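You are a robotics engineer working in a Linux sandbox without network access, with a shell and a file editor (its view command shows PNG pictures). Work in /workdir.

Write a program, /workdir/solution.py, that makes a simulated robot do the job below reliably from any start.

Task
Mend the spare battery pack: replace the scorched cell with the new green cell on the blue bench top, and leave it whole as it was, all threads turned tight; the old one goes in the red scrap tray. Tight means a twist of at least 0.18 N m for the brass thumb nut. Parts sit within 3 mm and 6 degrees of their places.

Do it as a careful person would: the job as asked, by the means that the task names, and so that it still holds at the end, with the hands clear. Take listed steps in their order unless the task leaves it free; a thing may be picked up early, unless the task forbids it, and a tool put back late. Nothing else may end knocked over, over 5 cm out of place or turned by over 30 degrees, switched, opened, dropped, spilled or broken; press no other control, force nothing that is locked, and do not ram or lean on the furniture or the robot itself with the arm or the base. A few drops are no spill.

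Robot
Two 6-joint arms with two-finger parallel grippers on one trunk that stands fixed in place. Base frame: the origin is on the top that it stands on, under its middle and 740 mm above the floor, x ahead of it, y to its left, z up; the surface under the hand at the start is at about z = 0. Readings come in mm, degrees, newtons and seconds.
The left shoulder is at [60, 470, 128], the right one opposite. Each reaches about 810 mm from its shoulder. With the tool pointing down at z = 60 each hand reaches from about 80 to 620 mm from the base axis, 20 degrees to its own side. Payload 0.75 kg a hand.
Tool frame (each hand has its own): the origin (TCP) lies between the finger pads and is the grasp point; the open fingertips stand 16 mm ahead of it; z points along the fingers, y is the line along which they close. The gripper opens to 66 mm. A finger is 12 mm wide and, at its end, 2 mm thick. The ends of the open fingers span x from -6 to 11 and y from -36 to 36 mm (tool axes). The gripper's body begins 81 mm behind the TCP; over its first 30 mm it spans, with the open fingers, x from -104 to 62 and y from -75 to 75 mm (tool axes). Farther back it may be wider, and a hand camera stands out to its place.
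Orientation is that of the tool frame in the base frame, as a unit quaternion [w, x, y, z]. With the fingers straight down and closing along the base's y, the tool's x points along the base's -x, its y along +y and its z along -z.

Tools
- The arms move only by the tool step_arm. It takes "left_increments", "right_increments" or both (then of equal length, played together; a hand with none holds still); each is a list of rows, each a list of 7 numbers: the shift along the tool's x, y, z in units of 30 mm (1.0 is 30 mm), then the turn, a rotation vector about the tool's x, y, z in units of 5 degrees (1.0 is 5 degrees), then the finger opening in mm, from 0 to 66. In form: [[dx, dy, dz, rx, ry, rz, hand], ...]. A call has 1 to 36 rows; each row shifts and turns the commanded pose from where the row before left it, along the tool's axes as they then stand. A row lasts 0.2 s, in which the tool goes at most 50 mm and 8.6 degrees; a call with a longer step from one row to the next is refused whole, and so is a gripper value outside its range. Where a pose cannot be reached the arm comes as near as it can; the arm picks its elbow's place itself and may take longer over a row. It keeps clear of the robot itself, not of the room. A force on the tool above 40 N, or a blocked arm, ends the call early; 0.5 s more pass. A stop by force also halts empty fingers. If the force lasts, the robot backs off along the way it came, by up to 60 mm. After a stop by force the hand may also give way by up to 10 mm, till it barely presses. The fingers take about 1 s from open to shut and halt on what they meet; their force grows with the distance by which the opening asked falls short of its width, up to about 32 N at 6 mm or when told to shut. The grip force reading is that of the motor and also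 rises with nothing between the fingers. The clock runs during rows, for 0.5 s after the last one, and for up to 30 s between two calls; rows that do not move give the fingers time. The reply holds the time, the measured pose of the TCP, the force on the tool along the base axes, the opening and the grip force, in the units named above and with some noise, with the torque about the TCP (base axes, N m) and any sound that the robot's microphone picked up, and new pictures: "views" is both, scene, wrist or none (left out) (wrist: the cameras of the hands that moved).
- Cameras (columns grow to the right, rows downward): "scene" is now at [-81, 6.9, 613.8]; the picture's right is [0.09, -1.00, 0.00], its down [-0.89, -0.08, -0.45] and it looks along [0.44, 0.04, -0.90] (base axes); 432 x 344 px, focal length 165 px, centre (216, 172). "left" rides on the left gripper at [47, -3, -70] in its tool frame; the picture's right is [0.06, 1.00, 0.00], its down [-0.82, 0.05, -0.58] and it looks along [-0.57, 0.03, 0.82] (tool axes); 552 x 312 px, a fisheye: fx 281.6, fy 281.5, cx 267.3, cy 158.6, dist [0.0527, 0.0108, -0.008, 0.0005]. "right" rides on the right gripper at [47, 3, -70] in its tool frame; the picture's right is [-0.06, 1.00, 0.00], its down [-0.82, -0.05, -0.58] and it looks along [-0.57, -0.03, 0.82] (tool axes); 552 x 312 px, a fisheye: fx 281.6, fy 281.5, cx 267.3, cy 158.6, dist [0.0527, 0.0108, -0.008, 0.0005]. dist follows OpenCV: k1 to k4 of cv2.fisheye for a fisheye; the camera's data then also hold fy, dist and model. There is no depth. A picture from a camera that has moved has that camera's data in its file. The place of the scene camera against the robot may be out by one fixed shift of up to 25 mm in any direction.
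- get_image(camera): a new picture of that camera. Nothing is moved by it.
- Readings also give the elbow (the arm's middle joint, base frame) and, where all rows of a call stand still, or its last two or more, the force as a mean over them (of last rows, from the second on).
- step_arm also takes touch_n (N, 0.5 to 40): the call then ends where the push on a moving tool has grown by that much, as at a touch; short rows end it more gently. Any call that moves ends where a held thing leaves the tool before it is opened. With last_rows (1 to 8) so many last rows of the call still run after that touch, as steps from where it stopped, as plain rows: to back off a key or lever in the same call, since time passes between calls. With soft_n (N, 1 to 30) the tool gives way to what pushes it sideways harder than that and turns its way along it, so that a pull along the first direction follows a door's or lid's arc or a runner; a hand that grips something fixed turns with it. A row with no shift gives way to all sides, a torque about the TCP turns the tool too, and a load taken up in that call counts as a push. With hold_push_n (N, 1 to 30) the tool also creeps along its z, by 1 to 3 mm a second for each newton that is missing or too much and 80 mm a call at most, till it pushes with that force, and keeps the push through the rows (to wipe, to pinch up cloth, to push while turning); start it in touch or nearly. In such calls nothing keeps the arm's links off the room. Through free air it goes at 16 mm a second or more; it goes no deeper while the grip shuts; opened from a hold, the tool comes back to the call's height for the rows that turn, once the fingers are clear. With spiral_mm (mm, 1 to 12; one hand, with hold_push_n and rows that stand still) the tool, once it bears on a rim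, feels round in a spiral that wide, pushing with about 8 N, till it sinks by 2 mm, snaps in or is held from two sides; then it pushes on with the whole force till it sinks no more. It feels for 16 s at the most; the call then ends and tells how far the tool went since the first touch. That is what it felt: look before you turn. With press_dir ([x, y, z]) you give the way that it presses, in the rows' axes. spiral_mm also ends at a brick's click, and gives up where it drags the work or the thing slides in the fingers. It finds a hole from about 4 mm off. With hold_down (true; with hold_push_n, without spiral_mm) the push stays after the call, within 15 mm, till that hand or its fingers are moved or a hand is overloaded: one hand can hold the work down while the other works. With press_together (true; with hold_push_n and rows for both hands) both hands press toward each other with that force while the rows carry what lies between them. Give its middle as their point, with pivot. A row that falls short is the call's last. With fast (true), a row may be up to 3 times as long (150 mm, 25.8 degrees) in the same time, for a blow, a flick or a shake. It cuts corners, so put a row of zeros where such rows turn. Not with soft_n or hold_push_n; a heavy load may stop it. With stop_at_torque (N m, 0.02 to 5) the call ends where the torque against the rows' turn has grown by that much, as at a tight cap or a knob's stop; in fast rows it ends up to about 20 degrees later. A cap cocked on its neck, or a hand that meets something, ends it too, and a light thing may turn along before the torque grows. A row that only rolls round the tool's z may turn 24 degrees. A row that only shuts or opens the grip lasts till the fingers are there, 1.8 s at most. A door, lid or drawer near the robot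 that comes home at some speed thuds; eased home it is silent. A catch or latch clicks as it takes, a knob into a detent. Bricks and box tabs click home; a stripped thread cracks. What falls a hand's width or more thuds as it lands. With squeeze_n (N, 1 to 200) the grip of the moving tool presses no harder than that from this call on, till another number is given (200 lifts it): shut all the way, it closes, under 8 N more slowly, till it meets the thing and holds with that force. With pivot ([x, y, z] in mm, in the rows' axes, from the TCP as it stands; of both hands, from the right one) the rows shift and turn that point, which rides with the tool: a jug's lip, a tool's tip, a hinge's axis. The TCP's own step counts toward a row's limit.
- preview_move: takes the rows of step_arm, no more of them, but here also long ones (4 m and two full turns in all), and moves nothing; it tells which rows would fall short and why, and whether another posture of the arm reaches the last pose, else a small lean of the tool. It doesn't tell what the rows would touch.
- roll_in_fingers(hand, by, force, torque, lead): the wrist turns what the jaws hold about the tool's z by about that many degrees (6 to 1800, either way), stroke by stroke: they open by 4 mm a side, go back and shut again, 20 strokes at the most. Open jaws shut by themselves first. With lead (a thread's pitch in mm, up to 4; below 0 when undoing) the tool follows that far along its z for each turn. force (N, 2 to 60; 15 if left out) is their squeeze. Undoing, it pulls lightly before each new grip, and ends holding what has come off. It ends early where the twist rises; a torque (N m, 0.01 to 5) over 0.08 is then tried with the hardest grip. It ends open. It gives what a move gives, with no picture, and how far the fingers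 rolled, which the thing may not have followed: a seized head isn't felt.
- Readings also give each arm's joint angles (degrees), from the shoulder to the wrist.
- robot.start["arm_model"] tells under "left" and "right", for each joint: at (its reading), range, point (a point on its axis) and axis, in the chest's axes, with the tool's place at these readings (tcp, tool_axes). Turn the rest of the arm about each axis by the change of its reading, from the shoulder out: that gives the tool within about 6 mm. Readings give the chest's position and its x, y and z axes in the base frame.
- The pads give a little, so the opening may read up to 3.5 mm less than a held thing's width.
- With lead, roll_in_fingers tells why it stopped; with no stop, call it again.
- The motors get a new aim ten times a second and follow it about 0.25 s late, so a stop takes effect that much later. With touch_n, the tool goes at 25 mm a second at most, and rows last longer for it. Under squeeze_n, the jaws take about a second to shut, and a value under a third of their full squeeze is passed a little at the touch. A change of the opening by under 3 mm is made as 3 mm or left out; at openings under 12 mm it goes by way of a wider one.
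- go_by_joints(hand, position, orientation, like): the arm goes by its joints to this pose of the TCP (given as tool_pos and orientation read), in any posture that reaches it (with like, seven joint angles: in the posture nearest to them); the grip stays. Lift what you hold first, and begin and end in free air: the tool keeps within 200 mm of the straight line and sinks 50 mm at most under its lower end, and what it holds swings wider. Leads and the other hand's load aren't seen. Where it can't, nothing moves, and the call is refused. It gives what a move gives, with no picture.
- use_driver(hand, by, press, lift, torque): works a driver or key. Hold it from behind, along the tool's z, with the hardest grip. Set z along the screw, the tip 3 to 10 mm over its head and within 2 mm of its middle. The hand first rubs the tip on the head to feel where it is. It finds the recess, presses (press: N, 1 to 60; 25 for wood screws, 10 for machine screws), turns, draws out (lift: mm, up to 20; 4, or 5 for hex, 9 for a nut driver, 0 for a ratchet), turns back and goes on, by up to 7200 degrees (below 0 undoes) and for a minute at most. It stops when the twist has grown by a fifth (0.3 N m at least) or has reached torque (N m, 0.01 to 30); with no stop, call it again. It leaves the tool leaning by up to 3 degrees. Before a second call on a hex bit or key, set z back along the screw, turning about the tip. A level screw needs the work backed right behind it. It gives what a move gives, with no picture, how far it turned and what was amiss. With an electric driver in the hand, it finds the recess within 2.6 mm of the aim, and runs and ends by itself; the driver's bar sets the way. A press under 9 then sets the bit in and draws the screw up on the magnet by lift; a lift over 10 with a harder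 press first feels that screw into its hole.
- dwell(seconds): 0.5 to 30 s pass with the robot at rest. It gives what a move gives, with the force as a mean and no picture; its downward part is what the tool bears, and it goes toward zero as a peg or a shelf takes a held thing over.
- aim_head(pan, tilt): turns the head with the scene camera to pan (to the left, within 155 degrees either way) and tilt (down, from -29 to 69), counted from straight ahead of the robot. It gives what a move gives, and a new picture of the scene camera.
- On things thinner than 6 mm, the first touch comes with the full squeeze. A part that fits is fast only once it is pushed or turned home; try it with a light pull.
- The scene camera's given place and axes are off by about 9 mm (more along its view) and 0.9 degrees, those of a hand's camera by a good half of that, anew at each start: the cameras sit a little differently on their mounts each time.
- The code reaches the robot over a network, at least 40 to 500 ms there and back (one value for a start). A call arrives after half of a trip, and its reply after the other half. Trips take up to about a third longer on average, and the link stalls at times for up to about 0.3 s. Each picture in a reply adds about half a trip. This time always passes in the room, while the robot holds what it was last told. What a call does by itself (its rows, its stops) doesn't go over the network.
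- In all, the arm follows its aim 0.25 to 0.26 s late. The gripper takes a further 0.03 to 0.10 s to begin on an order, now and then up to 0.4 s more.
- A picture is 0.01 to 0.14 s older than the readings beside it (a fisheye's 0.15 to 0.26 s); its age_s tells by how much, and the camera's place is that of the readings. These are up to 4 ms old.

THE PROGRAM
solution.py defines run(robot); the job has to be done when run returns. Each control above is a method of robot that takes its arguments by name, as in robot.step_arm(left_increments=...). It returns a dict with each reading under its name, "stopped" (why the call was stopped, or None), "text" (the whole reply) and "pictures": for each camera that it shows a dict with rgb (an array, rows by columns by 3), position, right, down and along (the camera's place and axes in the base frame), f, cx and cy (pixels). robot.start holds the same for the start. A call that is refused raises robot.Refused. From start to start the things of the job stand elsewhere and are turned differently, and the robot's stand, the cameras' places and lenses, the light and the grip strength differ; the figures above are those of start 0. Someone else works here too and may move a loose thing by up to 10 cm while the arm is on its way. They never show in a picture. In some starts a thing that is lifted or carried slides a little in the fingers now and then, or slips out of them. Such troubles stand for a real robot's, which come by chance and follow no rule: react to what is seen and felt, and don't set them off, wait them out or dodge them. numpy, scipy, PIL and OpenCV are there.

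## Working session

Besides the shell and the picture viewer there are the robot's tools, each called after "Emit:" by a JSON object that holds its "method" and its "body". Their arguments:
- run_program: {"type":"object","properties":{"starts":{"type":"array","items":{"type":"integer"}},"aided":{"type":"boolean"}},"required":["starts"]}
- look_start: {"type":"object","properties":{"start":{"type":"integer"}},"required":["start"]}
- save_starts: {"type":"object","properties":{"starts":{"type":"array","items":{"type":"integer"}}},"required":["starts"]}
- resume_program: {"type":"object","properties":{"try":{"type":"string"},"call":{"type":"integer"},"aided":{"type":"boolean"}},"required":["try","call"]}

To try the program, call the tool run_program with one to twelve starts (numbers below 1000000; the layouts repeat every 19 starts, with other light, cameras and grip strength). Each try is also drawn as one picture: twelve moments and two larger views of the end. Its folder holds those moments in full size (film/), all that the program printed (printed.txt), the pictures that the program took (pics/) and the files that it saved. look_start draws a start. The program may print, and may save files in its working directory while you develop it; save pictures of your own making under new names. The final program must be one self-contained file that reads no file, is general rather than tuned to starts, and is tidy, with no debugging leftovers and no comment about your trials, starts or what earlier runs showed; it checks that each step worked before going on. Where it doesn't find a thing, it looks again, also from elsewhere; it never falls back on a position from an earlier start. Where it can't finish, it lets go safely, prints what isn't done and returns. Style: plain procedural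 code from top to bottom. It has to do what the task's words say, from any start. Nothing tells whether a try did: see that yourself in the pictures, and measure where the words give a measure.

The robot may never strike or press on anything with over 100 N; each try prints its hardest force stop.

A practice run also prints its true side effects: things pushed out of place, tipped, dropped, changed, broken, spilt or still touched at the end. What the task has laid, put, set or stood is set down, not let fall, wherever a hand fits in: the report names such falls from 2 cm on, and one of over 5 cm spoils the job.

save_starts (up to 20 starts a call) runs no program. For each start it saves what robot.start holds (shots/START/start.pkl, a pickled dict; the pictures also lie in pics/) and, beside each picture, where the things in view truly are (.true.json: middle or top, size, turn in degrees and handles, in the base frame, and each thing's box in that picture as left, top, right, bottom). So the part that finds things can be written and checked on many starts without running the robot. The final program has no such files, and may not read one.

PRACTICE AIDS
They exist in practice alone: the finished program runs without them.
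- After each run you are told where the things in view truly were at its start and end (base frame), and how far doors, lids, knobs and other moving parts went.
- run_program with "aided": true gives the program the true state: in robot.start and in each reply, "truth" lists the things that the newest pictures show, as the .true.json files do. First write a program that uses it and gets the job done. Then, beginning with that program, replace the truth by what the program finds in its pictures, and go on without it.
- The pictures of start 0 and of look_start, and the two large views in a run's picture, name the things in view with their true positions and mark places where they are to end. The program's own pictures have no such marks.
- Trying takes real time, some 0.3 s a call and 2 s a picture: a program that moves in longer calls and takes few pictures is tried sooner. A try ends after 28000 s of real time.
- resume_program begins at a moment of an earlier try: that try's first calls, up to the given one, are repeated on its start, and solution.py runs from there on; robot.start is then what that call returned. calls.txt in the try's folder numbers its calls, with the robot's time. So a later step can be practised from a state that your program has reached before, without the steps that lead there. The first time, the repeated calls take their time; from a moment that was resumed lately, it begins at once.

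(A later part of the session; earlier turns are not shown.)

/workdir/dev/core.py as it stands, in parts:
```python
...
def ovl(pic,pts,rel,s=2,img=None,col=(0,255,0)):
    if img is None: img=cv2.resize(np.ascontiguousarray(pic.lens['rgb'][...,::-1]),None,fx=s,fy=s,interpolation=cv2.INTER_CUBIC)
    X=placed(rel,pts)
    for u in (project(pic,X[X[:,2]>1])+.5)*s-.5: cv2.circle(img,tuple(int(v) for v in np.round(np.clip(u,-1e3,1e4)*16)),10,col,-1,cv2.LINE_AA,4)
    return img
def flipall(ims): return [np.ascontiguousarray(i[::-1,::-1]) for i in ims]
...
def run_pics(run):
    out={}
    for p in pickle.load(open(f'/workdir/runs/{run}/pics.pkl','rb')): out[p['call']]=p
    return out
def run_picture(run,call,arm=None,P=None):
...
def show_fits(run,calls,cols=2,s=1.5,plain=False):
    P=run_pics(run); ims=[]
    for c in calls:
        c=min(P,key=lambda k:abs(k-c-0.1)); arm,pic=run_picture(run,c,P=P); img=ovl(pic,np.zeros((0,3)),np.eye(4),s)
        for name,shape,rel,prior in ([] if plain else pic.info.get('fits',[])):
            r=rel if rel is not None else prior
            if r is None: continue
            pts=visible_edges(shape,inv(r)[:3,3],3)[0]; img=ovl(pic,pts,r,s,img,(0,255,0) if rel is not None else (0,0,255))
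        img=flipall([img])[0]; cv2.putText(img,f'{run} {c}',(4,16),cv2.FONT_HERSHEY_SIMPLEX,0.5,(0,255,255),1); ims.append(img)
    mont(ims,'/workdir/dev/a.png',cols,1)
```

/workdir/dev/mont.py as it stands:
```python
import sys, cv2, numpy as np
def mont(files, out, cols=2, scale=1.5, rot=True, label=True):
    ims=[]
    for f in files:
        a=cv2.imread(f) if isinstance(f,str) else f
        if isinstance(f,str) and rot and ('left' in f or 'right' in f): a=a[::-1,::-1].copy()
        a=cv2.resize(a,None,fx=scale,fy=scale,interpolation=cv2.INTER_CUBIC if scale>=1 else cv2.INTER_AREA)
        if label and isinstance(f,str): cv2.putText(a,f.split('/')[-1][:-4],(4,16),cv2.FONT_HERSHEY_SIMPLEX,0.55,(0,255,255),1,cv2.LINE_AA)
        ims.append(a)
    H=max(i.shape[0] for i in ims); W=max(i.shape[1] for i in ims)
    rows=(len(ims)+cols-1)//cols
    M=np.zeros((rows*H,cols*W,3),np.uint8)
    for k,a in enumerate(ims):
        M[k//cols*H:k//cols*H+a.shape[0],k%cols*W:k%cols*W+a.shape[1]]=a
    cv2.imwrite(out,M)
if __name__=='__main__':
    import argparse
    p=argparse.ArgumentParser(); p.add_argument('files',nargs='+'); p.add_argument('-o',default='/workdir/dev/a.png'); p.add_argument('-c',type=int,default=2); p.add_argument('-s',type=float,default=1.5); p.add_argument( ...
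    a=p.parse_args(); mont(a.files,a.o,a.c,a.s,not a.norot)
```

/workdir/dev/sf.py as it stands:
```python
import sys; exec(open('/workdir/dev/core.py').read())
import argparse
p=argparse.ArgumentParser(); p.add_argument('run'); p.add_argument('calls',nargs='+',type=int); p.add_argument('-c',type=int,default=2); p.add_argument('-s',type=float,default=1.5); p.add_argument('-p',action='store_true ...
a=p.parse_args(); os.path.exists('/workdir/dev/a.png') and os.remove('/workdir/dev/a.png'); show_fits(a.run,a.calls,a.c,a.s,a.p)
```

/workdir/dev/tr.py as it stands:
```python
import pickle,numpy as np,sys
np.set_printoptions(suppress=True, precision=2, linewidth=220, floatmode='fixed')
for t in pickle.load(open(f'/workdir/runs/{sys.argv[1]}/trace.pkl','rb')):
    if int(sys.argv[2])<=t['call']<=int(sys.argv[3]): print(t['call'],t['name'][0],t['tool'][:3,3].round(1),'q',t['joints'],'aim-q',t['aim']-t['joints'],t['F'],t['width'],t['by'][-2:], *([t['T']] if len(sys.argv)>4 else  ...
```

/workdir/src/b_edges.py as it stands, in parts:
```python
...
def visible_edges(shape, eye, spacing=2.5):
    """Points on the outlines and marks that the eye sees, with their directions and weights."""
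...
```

View /workdir/start0/pics/000_scene.png

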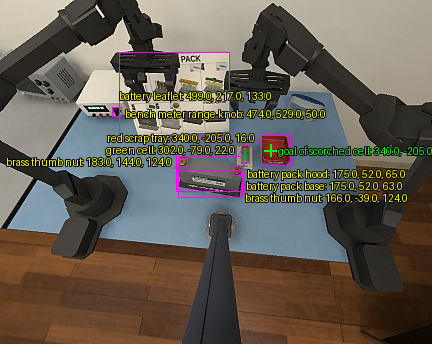

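```bash
cd /workdir && for s in 0 6 9; do echo "---- $s"; sed -n '/^== 6/,$p' runs/020_start$s/log.txt | sed 's/  */ /g' | cut -c1-190 | head -70; done
```

```text
---- 0
== 6 exchange the cells call 249 t 497.0 cpu 91
 [252] l pack [166.7 49.6 -0. ] 83.9 d [-0.83 -0.61 0.01 0.02 0.02 -0.13] 0.89/0.92/539 0.89/0.92/537 0.89/0.92/537 e [ 0.13 -0.2 -0.24 1.32 0.95 2.2 ]
 [252] slots {'red': array([ 0., 0., 0., 30.]), 'dark': array([ 0., 30., 14., 0.]), 'seen': array([30., 30., 30., 30.])}
 [254] l pack [166.7 49.7 0. ] 83.9 d [ 0.01 0.06 0.02 0.02 0.01 -0.01] 0.88/0.96/555t 0.88/0.96/558 0.88/0.96/558 e [ 0.15 -0.21 -0.22 1.34 0.92 2.2 ]
 [254] slots {'red': array([ 0., 0., 0., 60.]), 'dark': array([ 0., 60., 17., 0.]), 'seen': array([37., 60., 60., 60.])}
 [258] l pack [166.8 49.7 -0. ] 84.0 d [ 0.12 0.08 -0.01 -0.01 -0.01 0.04] 0.87/0.97/306t 0.87/0.97/307 0.87/0.97/306 e [ 0.18 -0.22 -0.21 1.33 0.93 2.23]
 [263] l settle 1 [-1.05 -0.08 0.16 0.07 0.21 0.18] F [0.3, -1.9, 2.3]
 [264] l pack [167. 49.9 -0. ] 84.0 d [ 0.22 0.16 -0.01 -0.01 -0.02 0.02] 0.81/0.92/247t 0.81/0.92/249 0.81/0.92/248 e [ 0.22 -0.26 -0.18 1.29 0.95 2.21]
 [266] l settle glide [ 0.02 -0.65 0.52 0.16 -0.06 0.01] F [-0.3, -0.5, 1.8]
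 [268] l hold old cell w 31.1 [-0.13 1.02 0.38 -0. 0.08 0.1 ] 0.61/0.54/47 0.59/0.73/43 0.63/0.53/51
 [270] l hold old cell w 31.1 [-4.09 0.11 -0.57 -0.08 -4.43 -0. ] 0.90/0.57/106 0.88/0.57/102 0.82/0.66/90
 [275] l hold old cell w 31.1 [-0.25 0.03 0.23 -0.21 0.04 -0.06] 0.87/0.58/103
 [277] r old cell [202.5 12.6 157.8] 0.1 d [ 2.38 8.62 -2.92 -1.32 -0.33 0.33] 0.79/0.43/69 0.79/0.43/70 0.64/0.57/44
 [281] r settle 1 [ 0.22 -0.62 1.08 -0.19 0.19 0.17] F [-1.6, -5.1, -0.9]
 [282] r old cell [202. 11.5 157.9] 0.1 d [-0.28 -1.23 0.88 0.16 0.08 -0.08] 0.79/0.41/72 0.79/0.41/72 0.57/0.62/37
 [284] r settle glide [-0.34 -0.56 -0.48 0.36 -0.22 0.04] F [-1.9, -4.5, -0.1]
 [288] r hold old cell w 30.0 [-0.17 -0.4 -1.29 0.03 -0.67 -0.13] 0.76/0.27/83 0.80/0.21/101 0.80/0.20/100
 [290] r NO scrap tray 
 [290] r NO scrap tray 0.44/0.01/12 0.35/0.64/2 0.14/0.46/1
 [292] r scrap tray [ 346.6 -188.9 0. ] -89.3 d 0.56/0.56/39 0.50/0.38/39 0.31/0.40/12
 [295] r hold old cell w 30.0 [ 0.18 0.15 -0.5 -0.01 -0.23 -0.02] 0.72/0.48/87 0.75/0.48/93 0.75/0.46/89
 [298] r settle glide [ 0.01 -0.18 0.26 0.19 -0.08 -0.02] F [0.7, 0.3, 2.0]
 [303] r new cell [262.8 -76.9 22.1] -179.5 d 0.86/0.67/124 0.20/0.34/6 0.24/0.34/4
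 [307] r new cell [262.9 -77. 20.3] -179.0 d [ 0.64 -0.26 -1.71 -0. 0.34 0.07] 0.70/0.87/84 0.70/0.87/84 0.33/0.52/18
 [314] r settle 2 [ 1.16 -0.67 0.79 0.11 -0.05 0.02] F [1.2, 1.0, 1.8]
 [315] r new cell [263.4 -77.1 19.8] -176.2 d [ 0.37 0.05 -0.08 0. -0.05 0.16] 0.69/0.90/85 0.69/0.90/84 0.30/0.64/13
 [318] r settle glide [-0.01 -0.38 0.14 -0.2 0.3 0.26] F [0.0, 0.0, 2.0]
 [324] r new cell [263.7 -77.1 19.4] -177.0 d [ 0.33 -0.04 -0.38 -0. 0.21 -0.03] 0.69/0.88/86 0.69/0.88/85 0.33/0.62/17
 [329] r settle 1 [-0. -0.08 -1.04 0.09 0.37 0.16] F [1.0, 1.0, 2.3]
 [330] r new cell [263.6 -77.2 19.8] -176.0 d [-0.2 -0.02 0.41 0. -0.14 -0.06] 0.69/0.89/84 0.68/0.89/84 0.36/0.71/23
 [332] r settle glide [ 0.55 -0.31 0.41 -0.15 -0.2 -0.27] F [0.1, 0.7, 0.9]
 [338] r new cell [263.7 -77.2 19.2] -177.5 d [ 0.06 -0.01 -0.76 -0. 0.15 0.04] 0.68/0.90/83 0.69/0.90/84 0.38/0.56/24
 [342] r settle 1 [-0.14 0.18 -0.38 -0.24 -0.23 0.18] F [1.2, 2.2, 2.0]
 [343] r new cell [263.6 -77.3 19.5] -176.0 d [-0.03 -0.11 0.53 0. -0.15 -0.06] 0.68/0.89/83 0.68/0.89/83 0.33/0.64/19
 [346] r settle glide [ 1.09 -0.2 0.44 0.03 -0.04 -0.14] F [0.6, 0.4, 3.2]
 [349] STOPPED the new cell cannot be gripped
---- 6
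== 6 exchange the cells call 245 t 522.0 cpu 98
 [248] l pack [225.8 258.1 0. ] 68.9 d [ 0.09 -0.77 0.04 0.05 0.05 -0.12] 0.87/0.86/543 0.87/0.86/544 0.87/0.86/542 e [-1.1 0.11 -0.28 1.13 0.98 -0.47]
 [248] slots {'red': array([ 0., 0., 0., 30.]), 'dark': array([ 0., 30., 0., 0.]), 'seen': array([26., 30., 30., 30.])}
 [252] l pack [226.4 258.2 0. ] 69.0 d [0.57 0.15 0.03 0. 0.05 0.05] 0.86/0.88/302t 0.87/0.88/309 0.87/0.88/309 e [-1.02 0.12 -0.3 1.05 0.92 -0.44]
 [257] l settle 1 [ 0.02 -0.37 -0.1 0.12 0.17 -0.26] F [0.2, -0.6, 1.9]
 [258] l pack [226.6 258.1 0. ] 68.9 d [ 0.19 -0.16 0. -0.02 0.02 -0.02] 0.87/0.85/274t 0.87/0.85/279 0.87/0.85/277 e [-1.02 0.15 -0.29 1.03 0.89 -0.43]
 [260] l settle glide [ 0.75 0.35 0.86 0.06 -0.04 -0.15] F [0.2, -1.0, 2.2]
 [262] l hold old cell w 30.9 [ 0.1 0.4 -0.16 -0.15 0.09 0.01] 0.69/0.52/60 0.68/0.52/59 0.62/0.63/50
 [264] l hold old cell w 30.9 [-0.43 0.06 0.11 -0.05 -0.45 0. ] 0.92/0.49/107
 [269] l hold old cell w 30.9 [-0.18 0.05 -0.05 -0.13 -0.19 -0.01] 0.90/0.59/103
 [271] r old cell [199.2 11.9 164.9] -0.8 d [-1.48 3.44 -3.66 0.64 0.73 -0.7 ] 0.77/0.27/68 0.58/0.59/36 0.51/0.51/29
 [275] r settle 1 [-0.85 -0.29 -1.4 -0.17 0.25 -0.1 ] F [-1.6, -4.5, -1.4]
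 [276] r old cell [202. 29.1 167.6] -1.0 d [ 3.11 16.91 3.12 0.59 0.2 -0.2 ] 0.63/0.59/45 0.79/0.08/72 0.65/0.17/48
 [278] r settle 0 [ 0.52 -0.38 -0.39 0.17 -0.02 -0.12] F [-3.1, -4.3, -0.6]
 [279] r old cell [202.1 32.9 167.4] -0.5 d [ 0.67 3.18 -0.74 0.64 -0.41 0.36] 0.52/0.75/31 0.52/0.75/31 0.49/0.37/26
 [281] r settle 0 [ 0.39 -0.58 0.29 -0.13 -0.09 0.38] F [-1.9, -4.5, -1.1]
 [282] r old cell [202.9 33. 166.3] 0.3 d [ 0.95 -0.41 -1.1 0.68 -0.91 0.8 ] 0.52/0.75/30 0.52/0.75/30 0.46/0.44/23
 [285] r settle glide [ 0.28 -0.03 0.7 0.39 -0.12 0.01] F [-2.1, -5.0, -0.6]
 [287] STOPPED the right hand does not get hold of the old cell
---- 9
== 6 exchange the cells call 277 t 553.7 cpu 99
 [280] l pack [114.6 151.3 -0.1] -84.9 d [ 0.08 -0.5 0.01 0.01 0.01 -0.09] 0.93/0.61/508 0.93/0.61/509 0.93/0.61/508 e [ 1.32 0.31 -0. -1.52 -2.38 1.1 ]
 [280] slots {'red': array([30., 0., 0., 0.]), 'dark': array([ 0., 0., 30., 0.]), 'seen': array([30., 30., 30., 30.])}
 [284] l pack [114.6 151.4 -0.1] -84.9 d [ 0.02 0.12 -0.01 -0.01 0. -0. ] 0.87/0.74/308t 0.87/0.74/310 0.87/0.74/310 e [ 1.32 0.31 -0. -1.52 -2.35 1.12]
 [289] l settle 1 [-0.38 0.36 -1.89 0.17 0.03 0.27] F [0.3, -0.8, 0.5]
 [290] l pack [114.6 151.5 -0.1] -84.9 d [-0.03 0.12 -0.01 -0.01 0.01 0. ] 0.88/0.74/277t 0.88/0.74/278 0.88/0.74/276 e [ 1.32 0.3 0. -1.54 -2.33 1.1 ]
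 [292] l settle glide [ 0.88 0.29 0.56 -0.04 -0.07 -0.32] F [-0.3, -0.3, 1.8]
 [294] l hold old cell w 31.0 [-6.56 -1. -0.84 1.51 -6.8 0.12] 0.68/0.60/57 0.61/0.57/49 0.61/0.57/49
 [296] l hold old cell w 31.0 [-0.16 -0.01 0.03 0.07 -0.08 0.02] 0.79/0.66/81
 [301] l hold old cell w 31.0 [ 5.43 1.58 1.39 -1.35 6.4 -0.08] 0.94/0.66/116 0.94/0.66/101 0.74/0.72/71
 [303] r old cell [192.8 8.4 159. ] -3.9 d [-1.11 1.23 -1.55 -0.74 -0.4 0.48] 0.79/0.34/71 0.68/0.61/53 0.57/0.69/36
 [307] r settle 1 [-0.24 -0.37 -0.16 -0.02 -0. -0.11] F [-0.9, -3.5, 0.1]
 [308] r old cell [196.5 25.5 158.6] -3.0 d [ 4.65 16.82 -0.3 1.99 -0.91 0.55] 0.66/0.65/49 0.75/0.31/65 0.75/0.30/64
 [310] r settle 0 [-0.54 0.13 -0.16 0.12 0.04 0.37] F [-1.8, -3.1, -0.2]
 [311] r old cell [196.4 28.2 154.6] -2.5 d [ 0.5 2.14 -4.12 2.42 -0.61 0.23] 0.61/0.58/41 0.56/0.58/34 0.42/0.57/19
 [313] r settle 0 [-0.14 -0.35 -0.18 -0.12 0.06 -0.18] F [-0.7, -4.5, 0.2]
 [314] r old cell [195.1 25.8 158.6] -3.3 d [-1.27 -2.59 4.32 0.75 1.02 -0.89] 0.62/0.61/42 0.56/0.70/35 0.58/-0.10/37
 [316] r settle glide [-0.12 -0.61 -0.7 -0.16 0.03 0.04] F [-1.5, -3.8, -0.3]
 [318] STOPPED the right hand does not get hold of the old cell
```

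View /workdir/runs/020_start0/film.png

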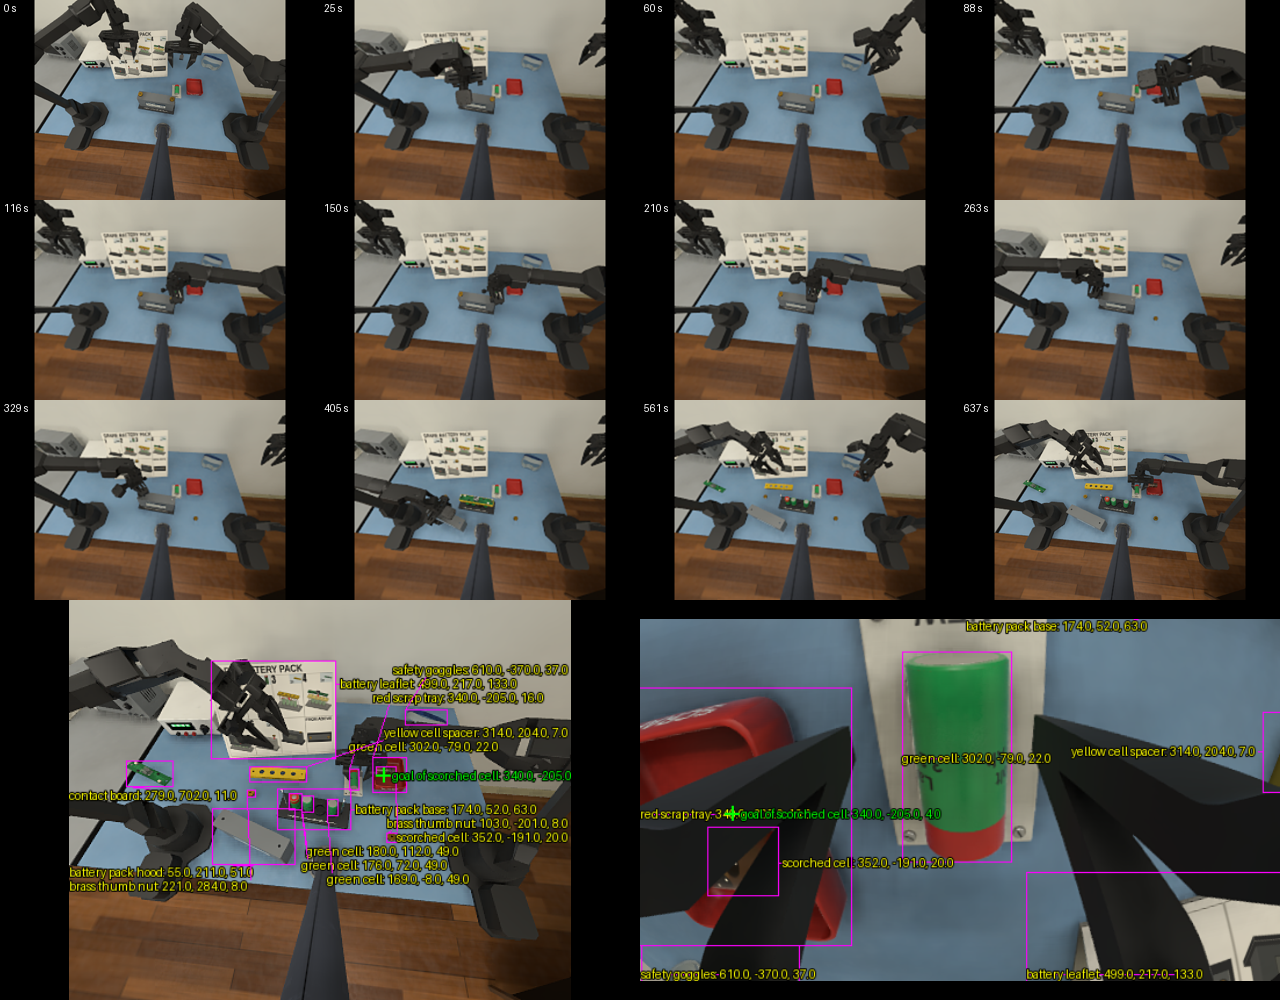

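```bash
cd /workdir && python3 dev/sf.py 020_start6 262 264 269 271 276 279 -c 2 -s 1.4
```

```text
(no output)
```

View /workdir/dev/a.png

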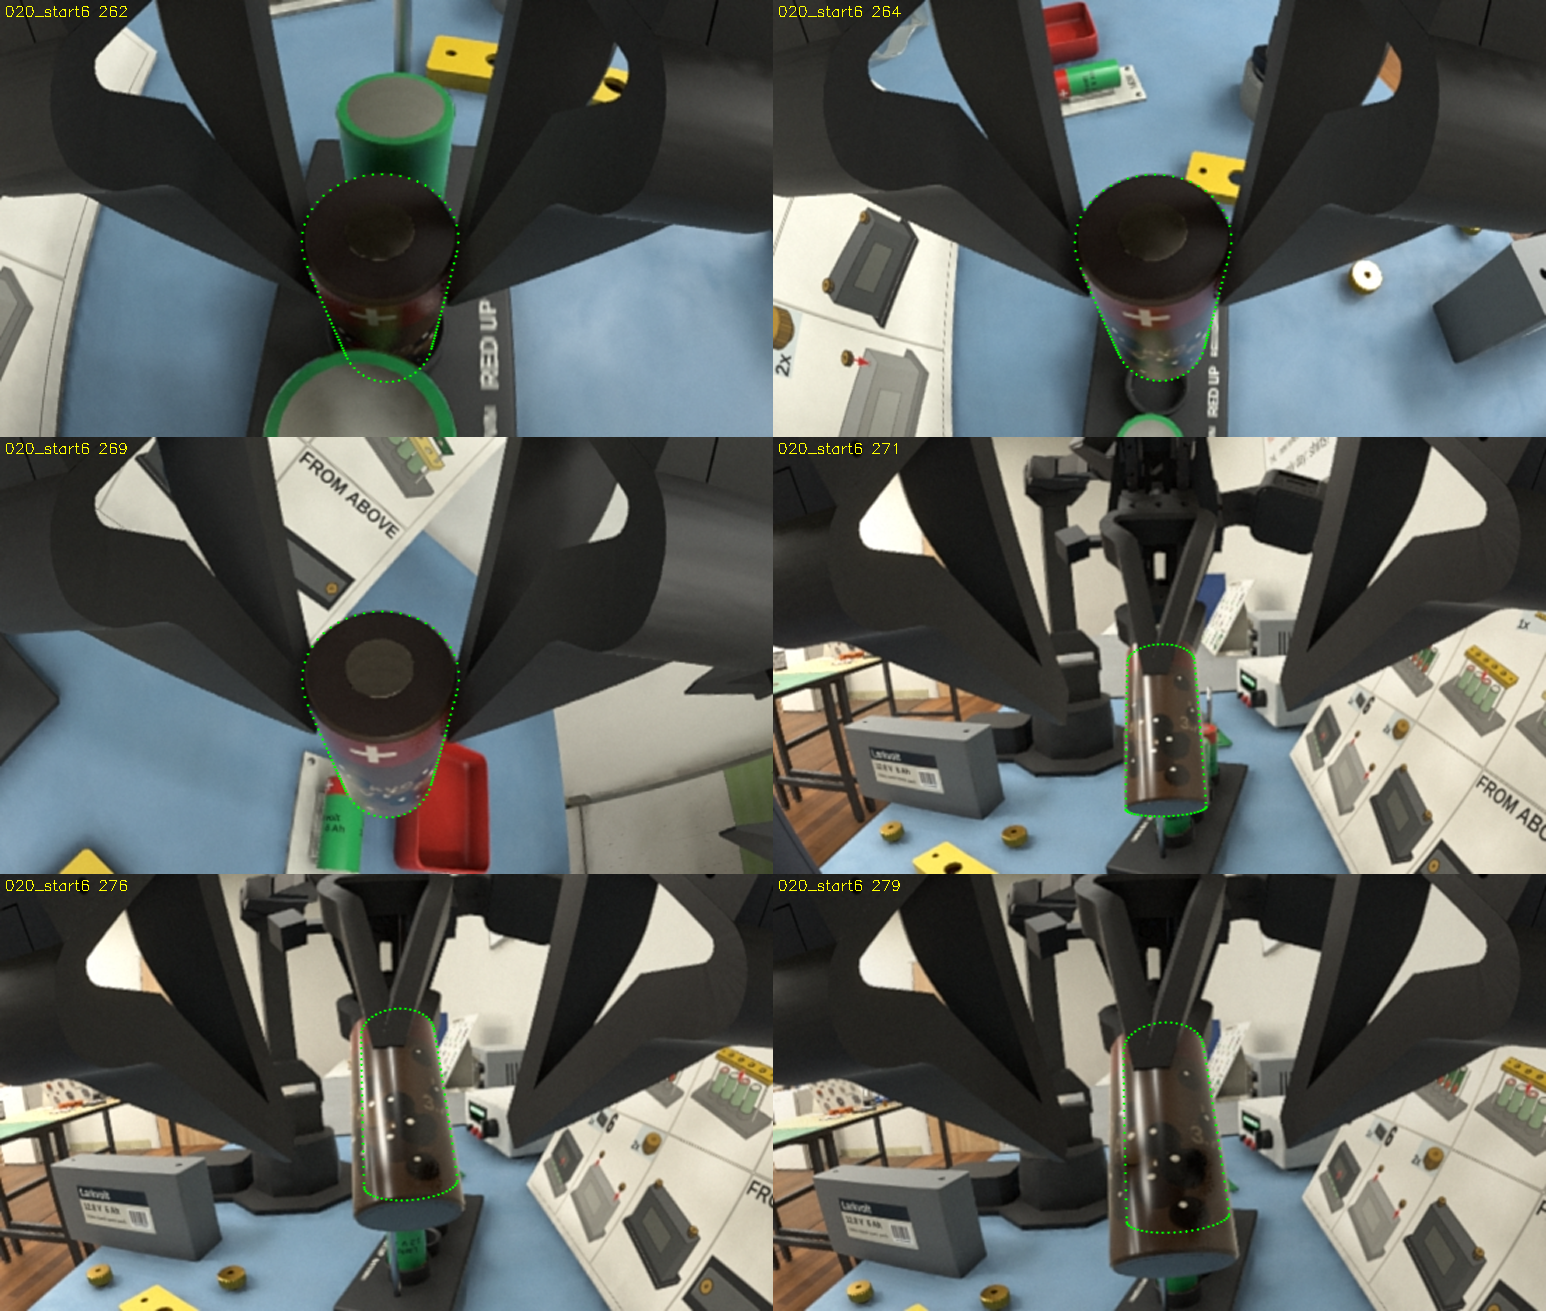

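```bash
cd /workdir && python3 - <<'E'
exec(open('/workdir/dev/core.py').read())
ims=[]
for run,c in (('020_start0',303),('020_start0',315),('020_start6',264),('020_start6',269)):
    arm,pic=run_picture(run,c)
    ims.append(np.ascontiguousarray(pic.lens['rgb'][::-1,::-1,::-1]))
mont(ims,'/workdir/dev/a.png',2,1.5)
E
python3 dev/tr.py 020_start0 314 322; cat shots/0/pics/000_right.true.json | head -c 1500
```

```text
314 r [283.20 -77.60  64.50] q [59.75 23.65 88.67  0.29 67.19 54.58] aim-q [-0.01 -0.67  0.16 -0.15 -0.33 -0.09] [1.2, 1.0, 1.8] 44.0 ['approach', 'settle']
315 r [283.60 -77.80  64.40] q [59.74 23.65 88.70  0.16 67.13 54.56] aim-q [-0.01 -0.67  0.13 -0.02 -0.27 -0.07] [0.0, 1.6, 1.6] 44.0 ['approach', 'look']
316 r [283.40 -77.50  54.50] q [59.81 24.28 89.72  0.11 65.24 54.69] aim-q [-0.04 -0.22  0.02  0.11 -0.25 -0.28] [0.4, 1.5, 2.4] 44.0 ['approach', 'glide']
317 r [282.70 -77.00  39.50] q [59.81 25.58 90.73  0.39 63.04 54.20] aim-q [ 0.00 -0.17 -0.11 -0.08 -0.05  0.13] [0.6, 1.3, 2.2] 44.0 ['approach', 'glide']
318 r [282.50 -77.20  25.80] q [59.81 27.07 91.14  0.44 61.72 54.12] aim-q [ 0.08 -0.38  0.20 -0.20 -0.58  0.44] [0.0, 0.0, 2.0] 44.0 ['approach', 'glide']
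319 r [282.60 -77.40  25.30] q [59.83 27.10 91.21  0.30 61.60 54.39] aim-q [ 0.06 -0.41  0.13 -0.07 -0.46  0.17] [0.9, 1.3, 9.2] 35.9 ['close_on', 'set_opening']
320 r [282.60 -77.90  24.10] q [59.81 27.14 91.38  0.29 61.40 54.39] aim-q [ 0.08 -0.45 -0.04 -0.06 -0.26  0.18] [1.6, 2.1, 1.3] 47.7 ['close_on', 'set_opening']
321 r [280.00 -81.10  59.00] q [59.88 24.55 88.37  0.29 68.70 54.52] aim-q [ 0.02 -1.87 -0.88 -0.09  0.30  0.13] [0.7, 0.5, -3.1] 47.7 ['shift', 'drive']
322 r [279.90 -80.80  59.70] q [59.90 24.50 88.29  0.30 68.78 54.49] aim-q [-0.01 -1.82 -0.81 -0.10  0.22  0.16] [1.5, 1.6, -2.5] 44.0 ['exchange_cells', 'set_opening']
{"time_s": 0.0, "things": [{"name": "battery pack base", "centre": [175.0, 52.0, 63.0], "size": [240.0, 92.0, 126.0], "yaw": -95.0, "tilt": 0, "foot_top_z": [0.0, 126.0], "box": [241, -139, 476, -18]}, {"name": "green cell", "centre": [302.0, -79.0, 22.0], "size": [32.0, 32.0, 70.0], "yaw": -90.0, "tilt": 90, "foot_top_z": [5.0, 39.0], "box": [233, 6, 275, 77]}, {"name": "battery pack hood", "centre": [175.0, 52.0, 65.0], "size": [221.0, 55.0, 102.0], "yaw": -95.0, "tilt": 0, "foot_top_z": [14.0, 116.0], "box": [241, -180, 579, 6]}, {"name": "brass thumb nut", "centre": [183.0, 144.0, 124.0], "size": [26.0, 26.0, 16.0], "yaw": -95.0, "tilt": 0, "foot_top_z": [116.0, 132.0], "box": [487, -127, 556, -54]}, {"name": "brass thumb nut", "centre": [166.0, -39.0, 124.0], "size": [26.0, 26.0, 16.0], "yaw": -95.0, "tilt": 0, "foot_top_z": [116.0, 132.0], "box": [254, -158, 302, -114]}, {"name": "scrap", "top": [340.0, -205.0, 4.0], "size": [104.0, 124.0], "yaw": -90.0}, {"name": "battery leaflet", "centre": [499.0, 217.0, 133.0], "size": [420.0, 193.0, 265.0], "yaw": -82.0, "tilt": 0, "foot_top_z": [0.0, 265.0], "box": [317, 45, 605, 388]}, {"name":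 "red scrap tray", "centre": [340.0, -205.0, 16.0], "size": [110.0, 130.0, 32.0], "yaw": -90.0, "tilt": 0, "foot_top_z": [0.0, 32.0], "box": [95, 26, 216, 144]}, {"name": "bench meter range knob", "centre": [474.0, 529.0, 50.0], "handles": [[475.0, 529.0, 50.0]], "moves": "turns", "axis": [1.0, 0.09, 0.0], "pivot": [485.0, 530.0, 50.0], "no
```

View /workdir/dev/a.png

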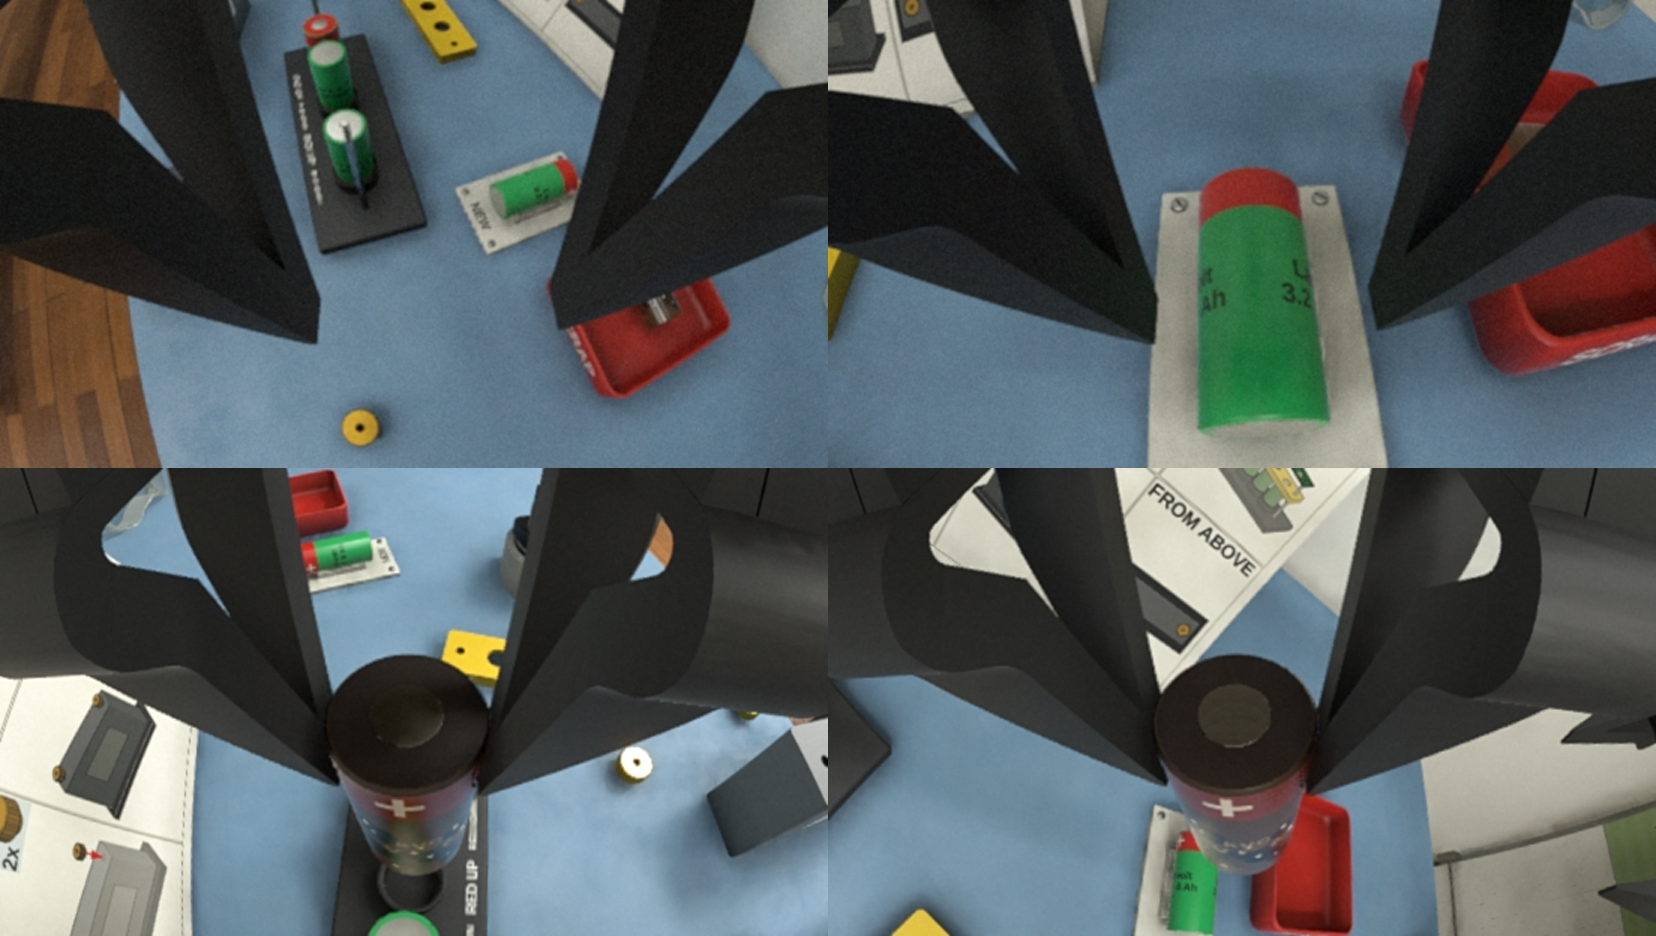

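```bash
cd /workdir && python3 - <<'E'
exec(open('/workdir/dev/core.py').read())
ims=[]
for run,c,box in (('020_start0',303,(290,90,400,180)),('020_start6',264,(195,25,275,95)),('020_start6',269,(205,215,300,312))):
    arm,pic=run_picture(run,c)
    a=np.ascontiguousarray(pic.lens['rgb'][::-1,::-1,::-1])[box[1]:box[3],box[0]:box[2]]
    ims.append(cv2.resize(a,None,fx=5,fy=5,interpolation=cv2.INTER_CUBIC))
mont(ims,'/workdir/dev/a.png',3,1)
E
```

```text
(no output)
```

View /workdir/dev/a.png

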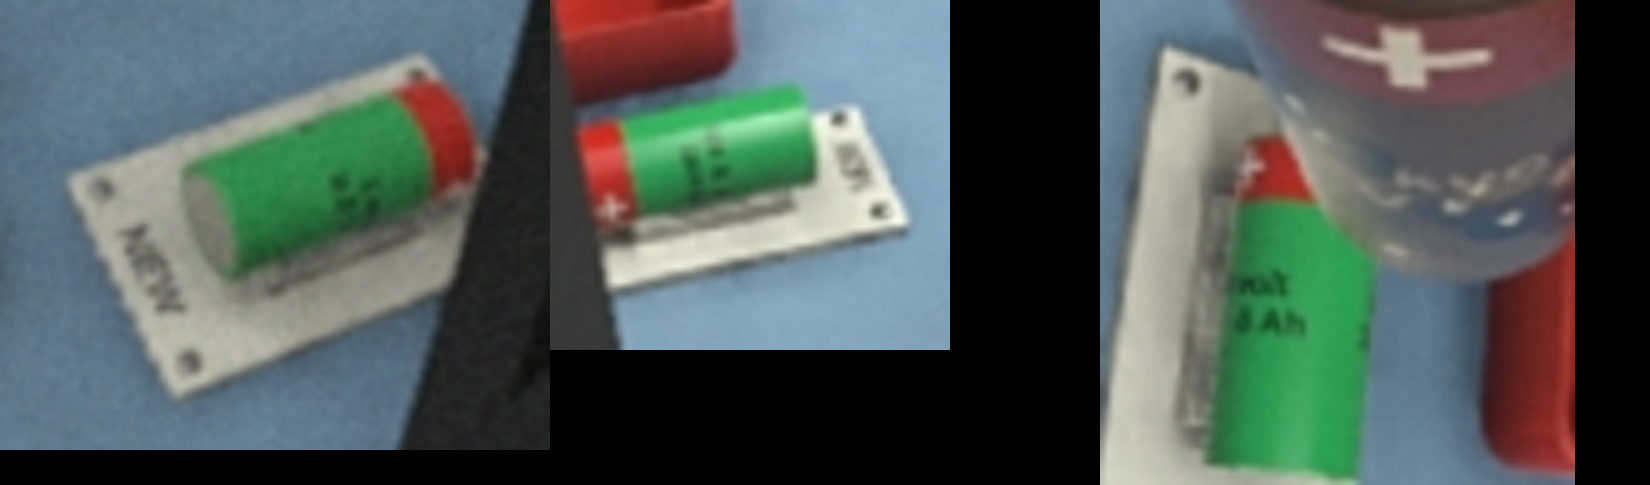

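```bash
cd /workdir && grep -h "hold nut" runs/020_start{0,1,2,9}/log.txt | sed 's/  */ /g' | cut -c1-150; python3 - <<'E'
exec(open('/workdir/dev/core.py').read())
ims=[]
for run in ('020_start0','020_start2','020_start9'):
    P=run_pics(run); cs=[c for c in P if P[c]['load']=='nut'][:3]
    for c in cs:
        arm,pic=run_picture(run,c,P=P); s=4
        img=ovl(pic,np.zeros((0,3)),np.eye(4),s)
        for name,shape,rel,prior in pic.info.get('fits',[]):
            if name=='hold':
                for r,col in ((rel,(0,255,0)),(prior,(0,0,255))):
                    if r is not None: img=ovl(pic,visible_edges(shape,inv(r)[:3,3],3)[0],r,s,img,col)
        img=flipall([img])[0][110*s:240*s,215*s:350*s].copy(); cv2.putText(img,f'{run} {c}',(4,16),cv2.FONT_HERSHEY_SIMPLEX,0.5,(0,255,255),1); ims.append(img)
mont(ims,'/workdir/dev/a.png',3,1)
E
```

```text
 [91] r hold nut w 24.4 [-1.97 -0.03 1.82 -0.11 -2.72 -0.01] 0.81/1.00/45 0.80/1.00/44 0.81/1.00/43
 [93] r hold nut w 24.4 [-0.32 0.11 0.42 0.27 -0.25 0.03] 0.80/1.00/46
 [97] r hold nut w 24.4 [ 0.09 -0.21 -0.21 0.21 -0.22 0.02] 0.83/1.00/49
 [158] l hold nut w 24.4 [-2.93 0.4 2.99 0.21 -3.66 0.02] 0.83/1.00/45 0.83/1.00/45 0.83/1.00/45
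 [160] l hold nut w 24.4 [ 0.05 0.07 -0.22 -0.14 0.25 -0.02] 0.78/1.00/42
 [164] l hold nut w 24.4 [ 0.24 0.12 -0.25 -0.17 -0.1 -0.02] 0.83/1.00/47
 [92] l hold nut w 24.3 [-2.29 -0.33 1.88 -0.04 -4.39 -0.01] 0.82/1.00/46 0.82/1.00/44 0.82/1.00/43
 [94] l hold nut w 24.3 [-0.03 -0. 0.08 -0.24 0.11 -0.04] 0.79/1.00/43
 [98] l hold nut w 24.3 [-0.05 0.07 0.15 -0.1 -0.1 -0.01] 0.73/1.00/37 0.73/1.00/38 0.73/1.00/37
 [158] l hold nut w 24.7 [-2.71 0.43 1.39 -0.04 -4.42 0.01] 0.71/1.00/39 0.69/1.00/36 0.62/1.00/29
 [160] l hold nut w 24.7 [-0.07 -0.14 0.13 -0.11 0.1 -0.02] 0.65/1.00/37 0.64/1.00/36 0.66/1.00/35
 [164] l hold nut w 24.7 [ 0.04 0.11 -0.1 -0.13 -0.02 -0.02] 0.63/1.00/35 0.72/1.00/39 0.71/1.00/36
 [91] l hold nut w 24.8 [-2.45 0.06 2.6 0.18 -4.25 0.01] 0.80/1.00/44 0.78/1.00/42 0.76/1.00/41
 [93] l hold nut w 24.8 [-0.32 0.01 0.39 -0.2 -0.07 -0.03] 0.66/1.00/33 0.67/1.00/34 0.65/1.00/32
 [97] l hold nut w 24.8 [ 0.01 0.04 0.04 -0.12 0.06 -0.02] 0.78/1.00/46
 [157] l hold nut w 24.8 [-3.68 0.38 3.45 0.15 -4.13 -0.01] 0.81/1.00/46 0.82/1.00/45 0.83/1.00/45
 [159] l hold nut w 24.8 [ 0.03 -0.1 -0.11 0.26 -0.03 0.04] 0.79/1.00/43
 [163] l hold nut w 24.8 [ 0.14 0.05 -0.14 0. 0.08 -0. ] 0.82/1.00/47
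 [90] l hold nut w 24.8 [-2.91 0.16 2.9 -0.22 -4.63 -0.01] 0.78/1.00/41 0.78/1.00/40 0.77/1.00/39
 [92] l hold nut w 24.8 [ 0.14 0. -0.14 -0.17 0.31 -0.03] 0.78/1.00/42
 [96] l hold nut w 24.8 [ 0.11 0.19 -0.14 -0.02 -0.15 0. ] 0.73/1.00/38 0.73/1.00/38 0.73/1.00/37
 [181] l hold nut w 24.4 [-2.82 -0.13 2.24 -0.19 -4.49 -0.01] 0.80/1.00/42 0.78/1.00/41 0.76/1.00/38
 [183] l hold nut w 24.4 [-0.22 -0.01 0.28 -0.37 0.08 -0.07] 0.78/1.00/42
 [187] l hold nut w 24.4 [-0.15 0.04 0.23 -0.04 -0.11 -0. ] 0.71/1.00/35 0.72/1.00/35 0.70/1.00/35
```

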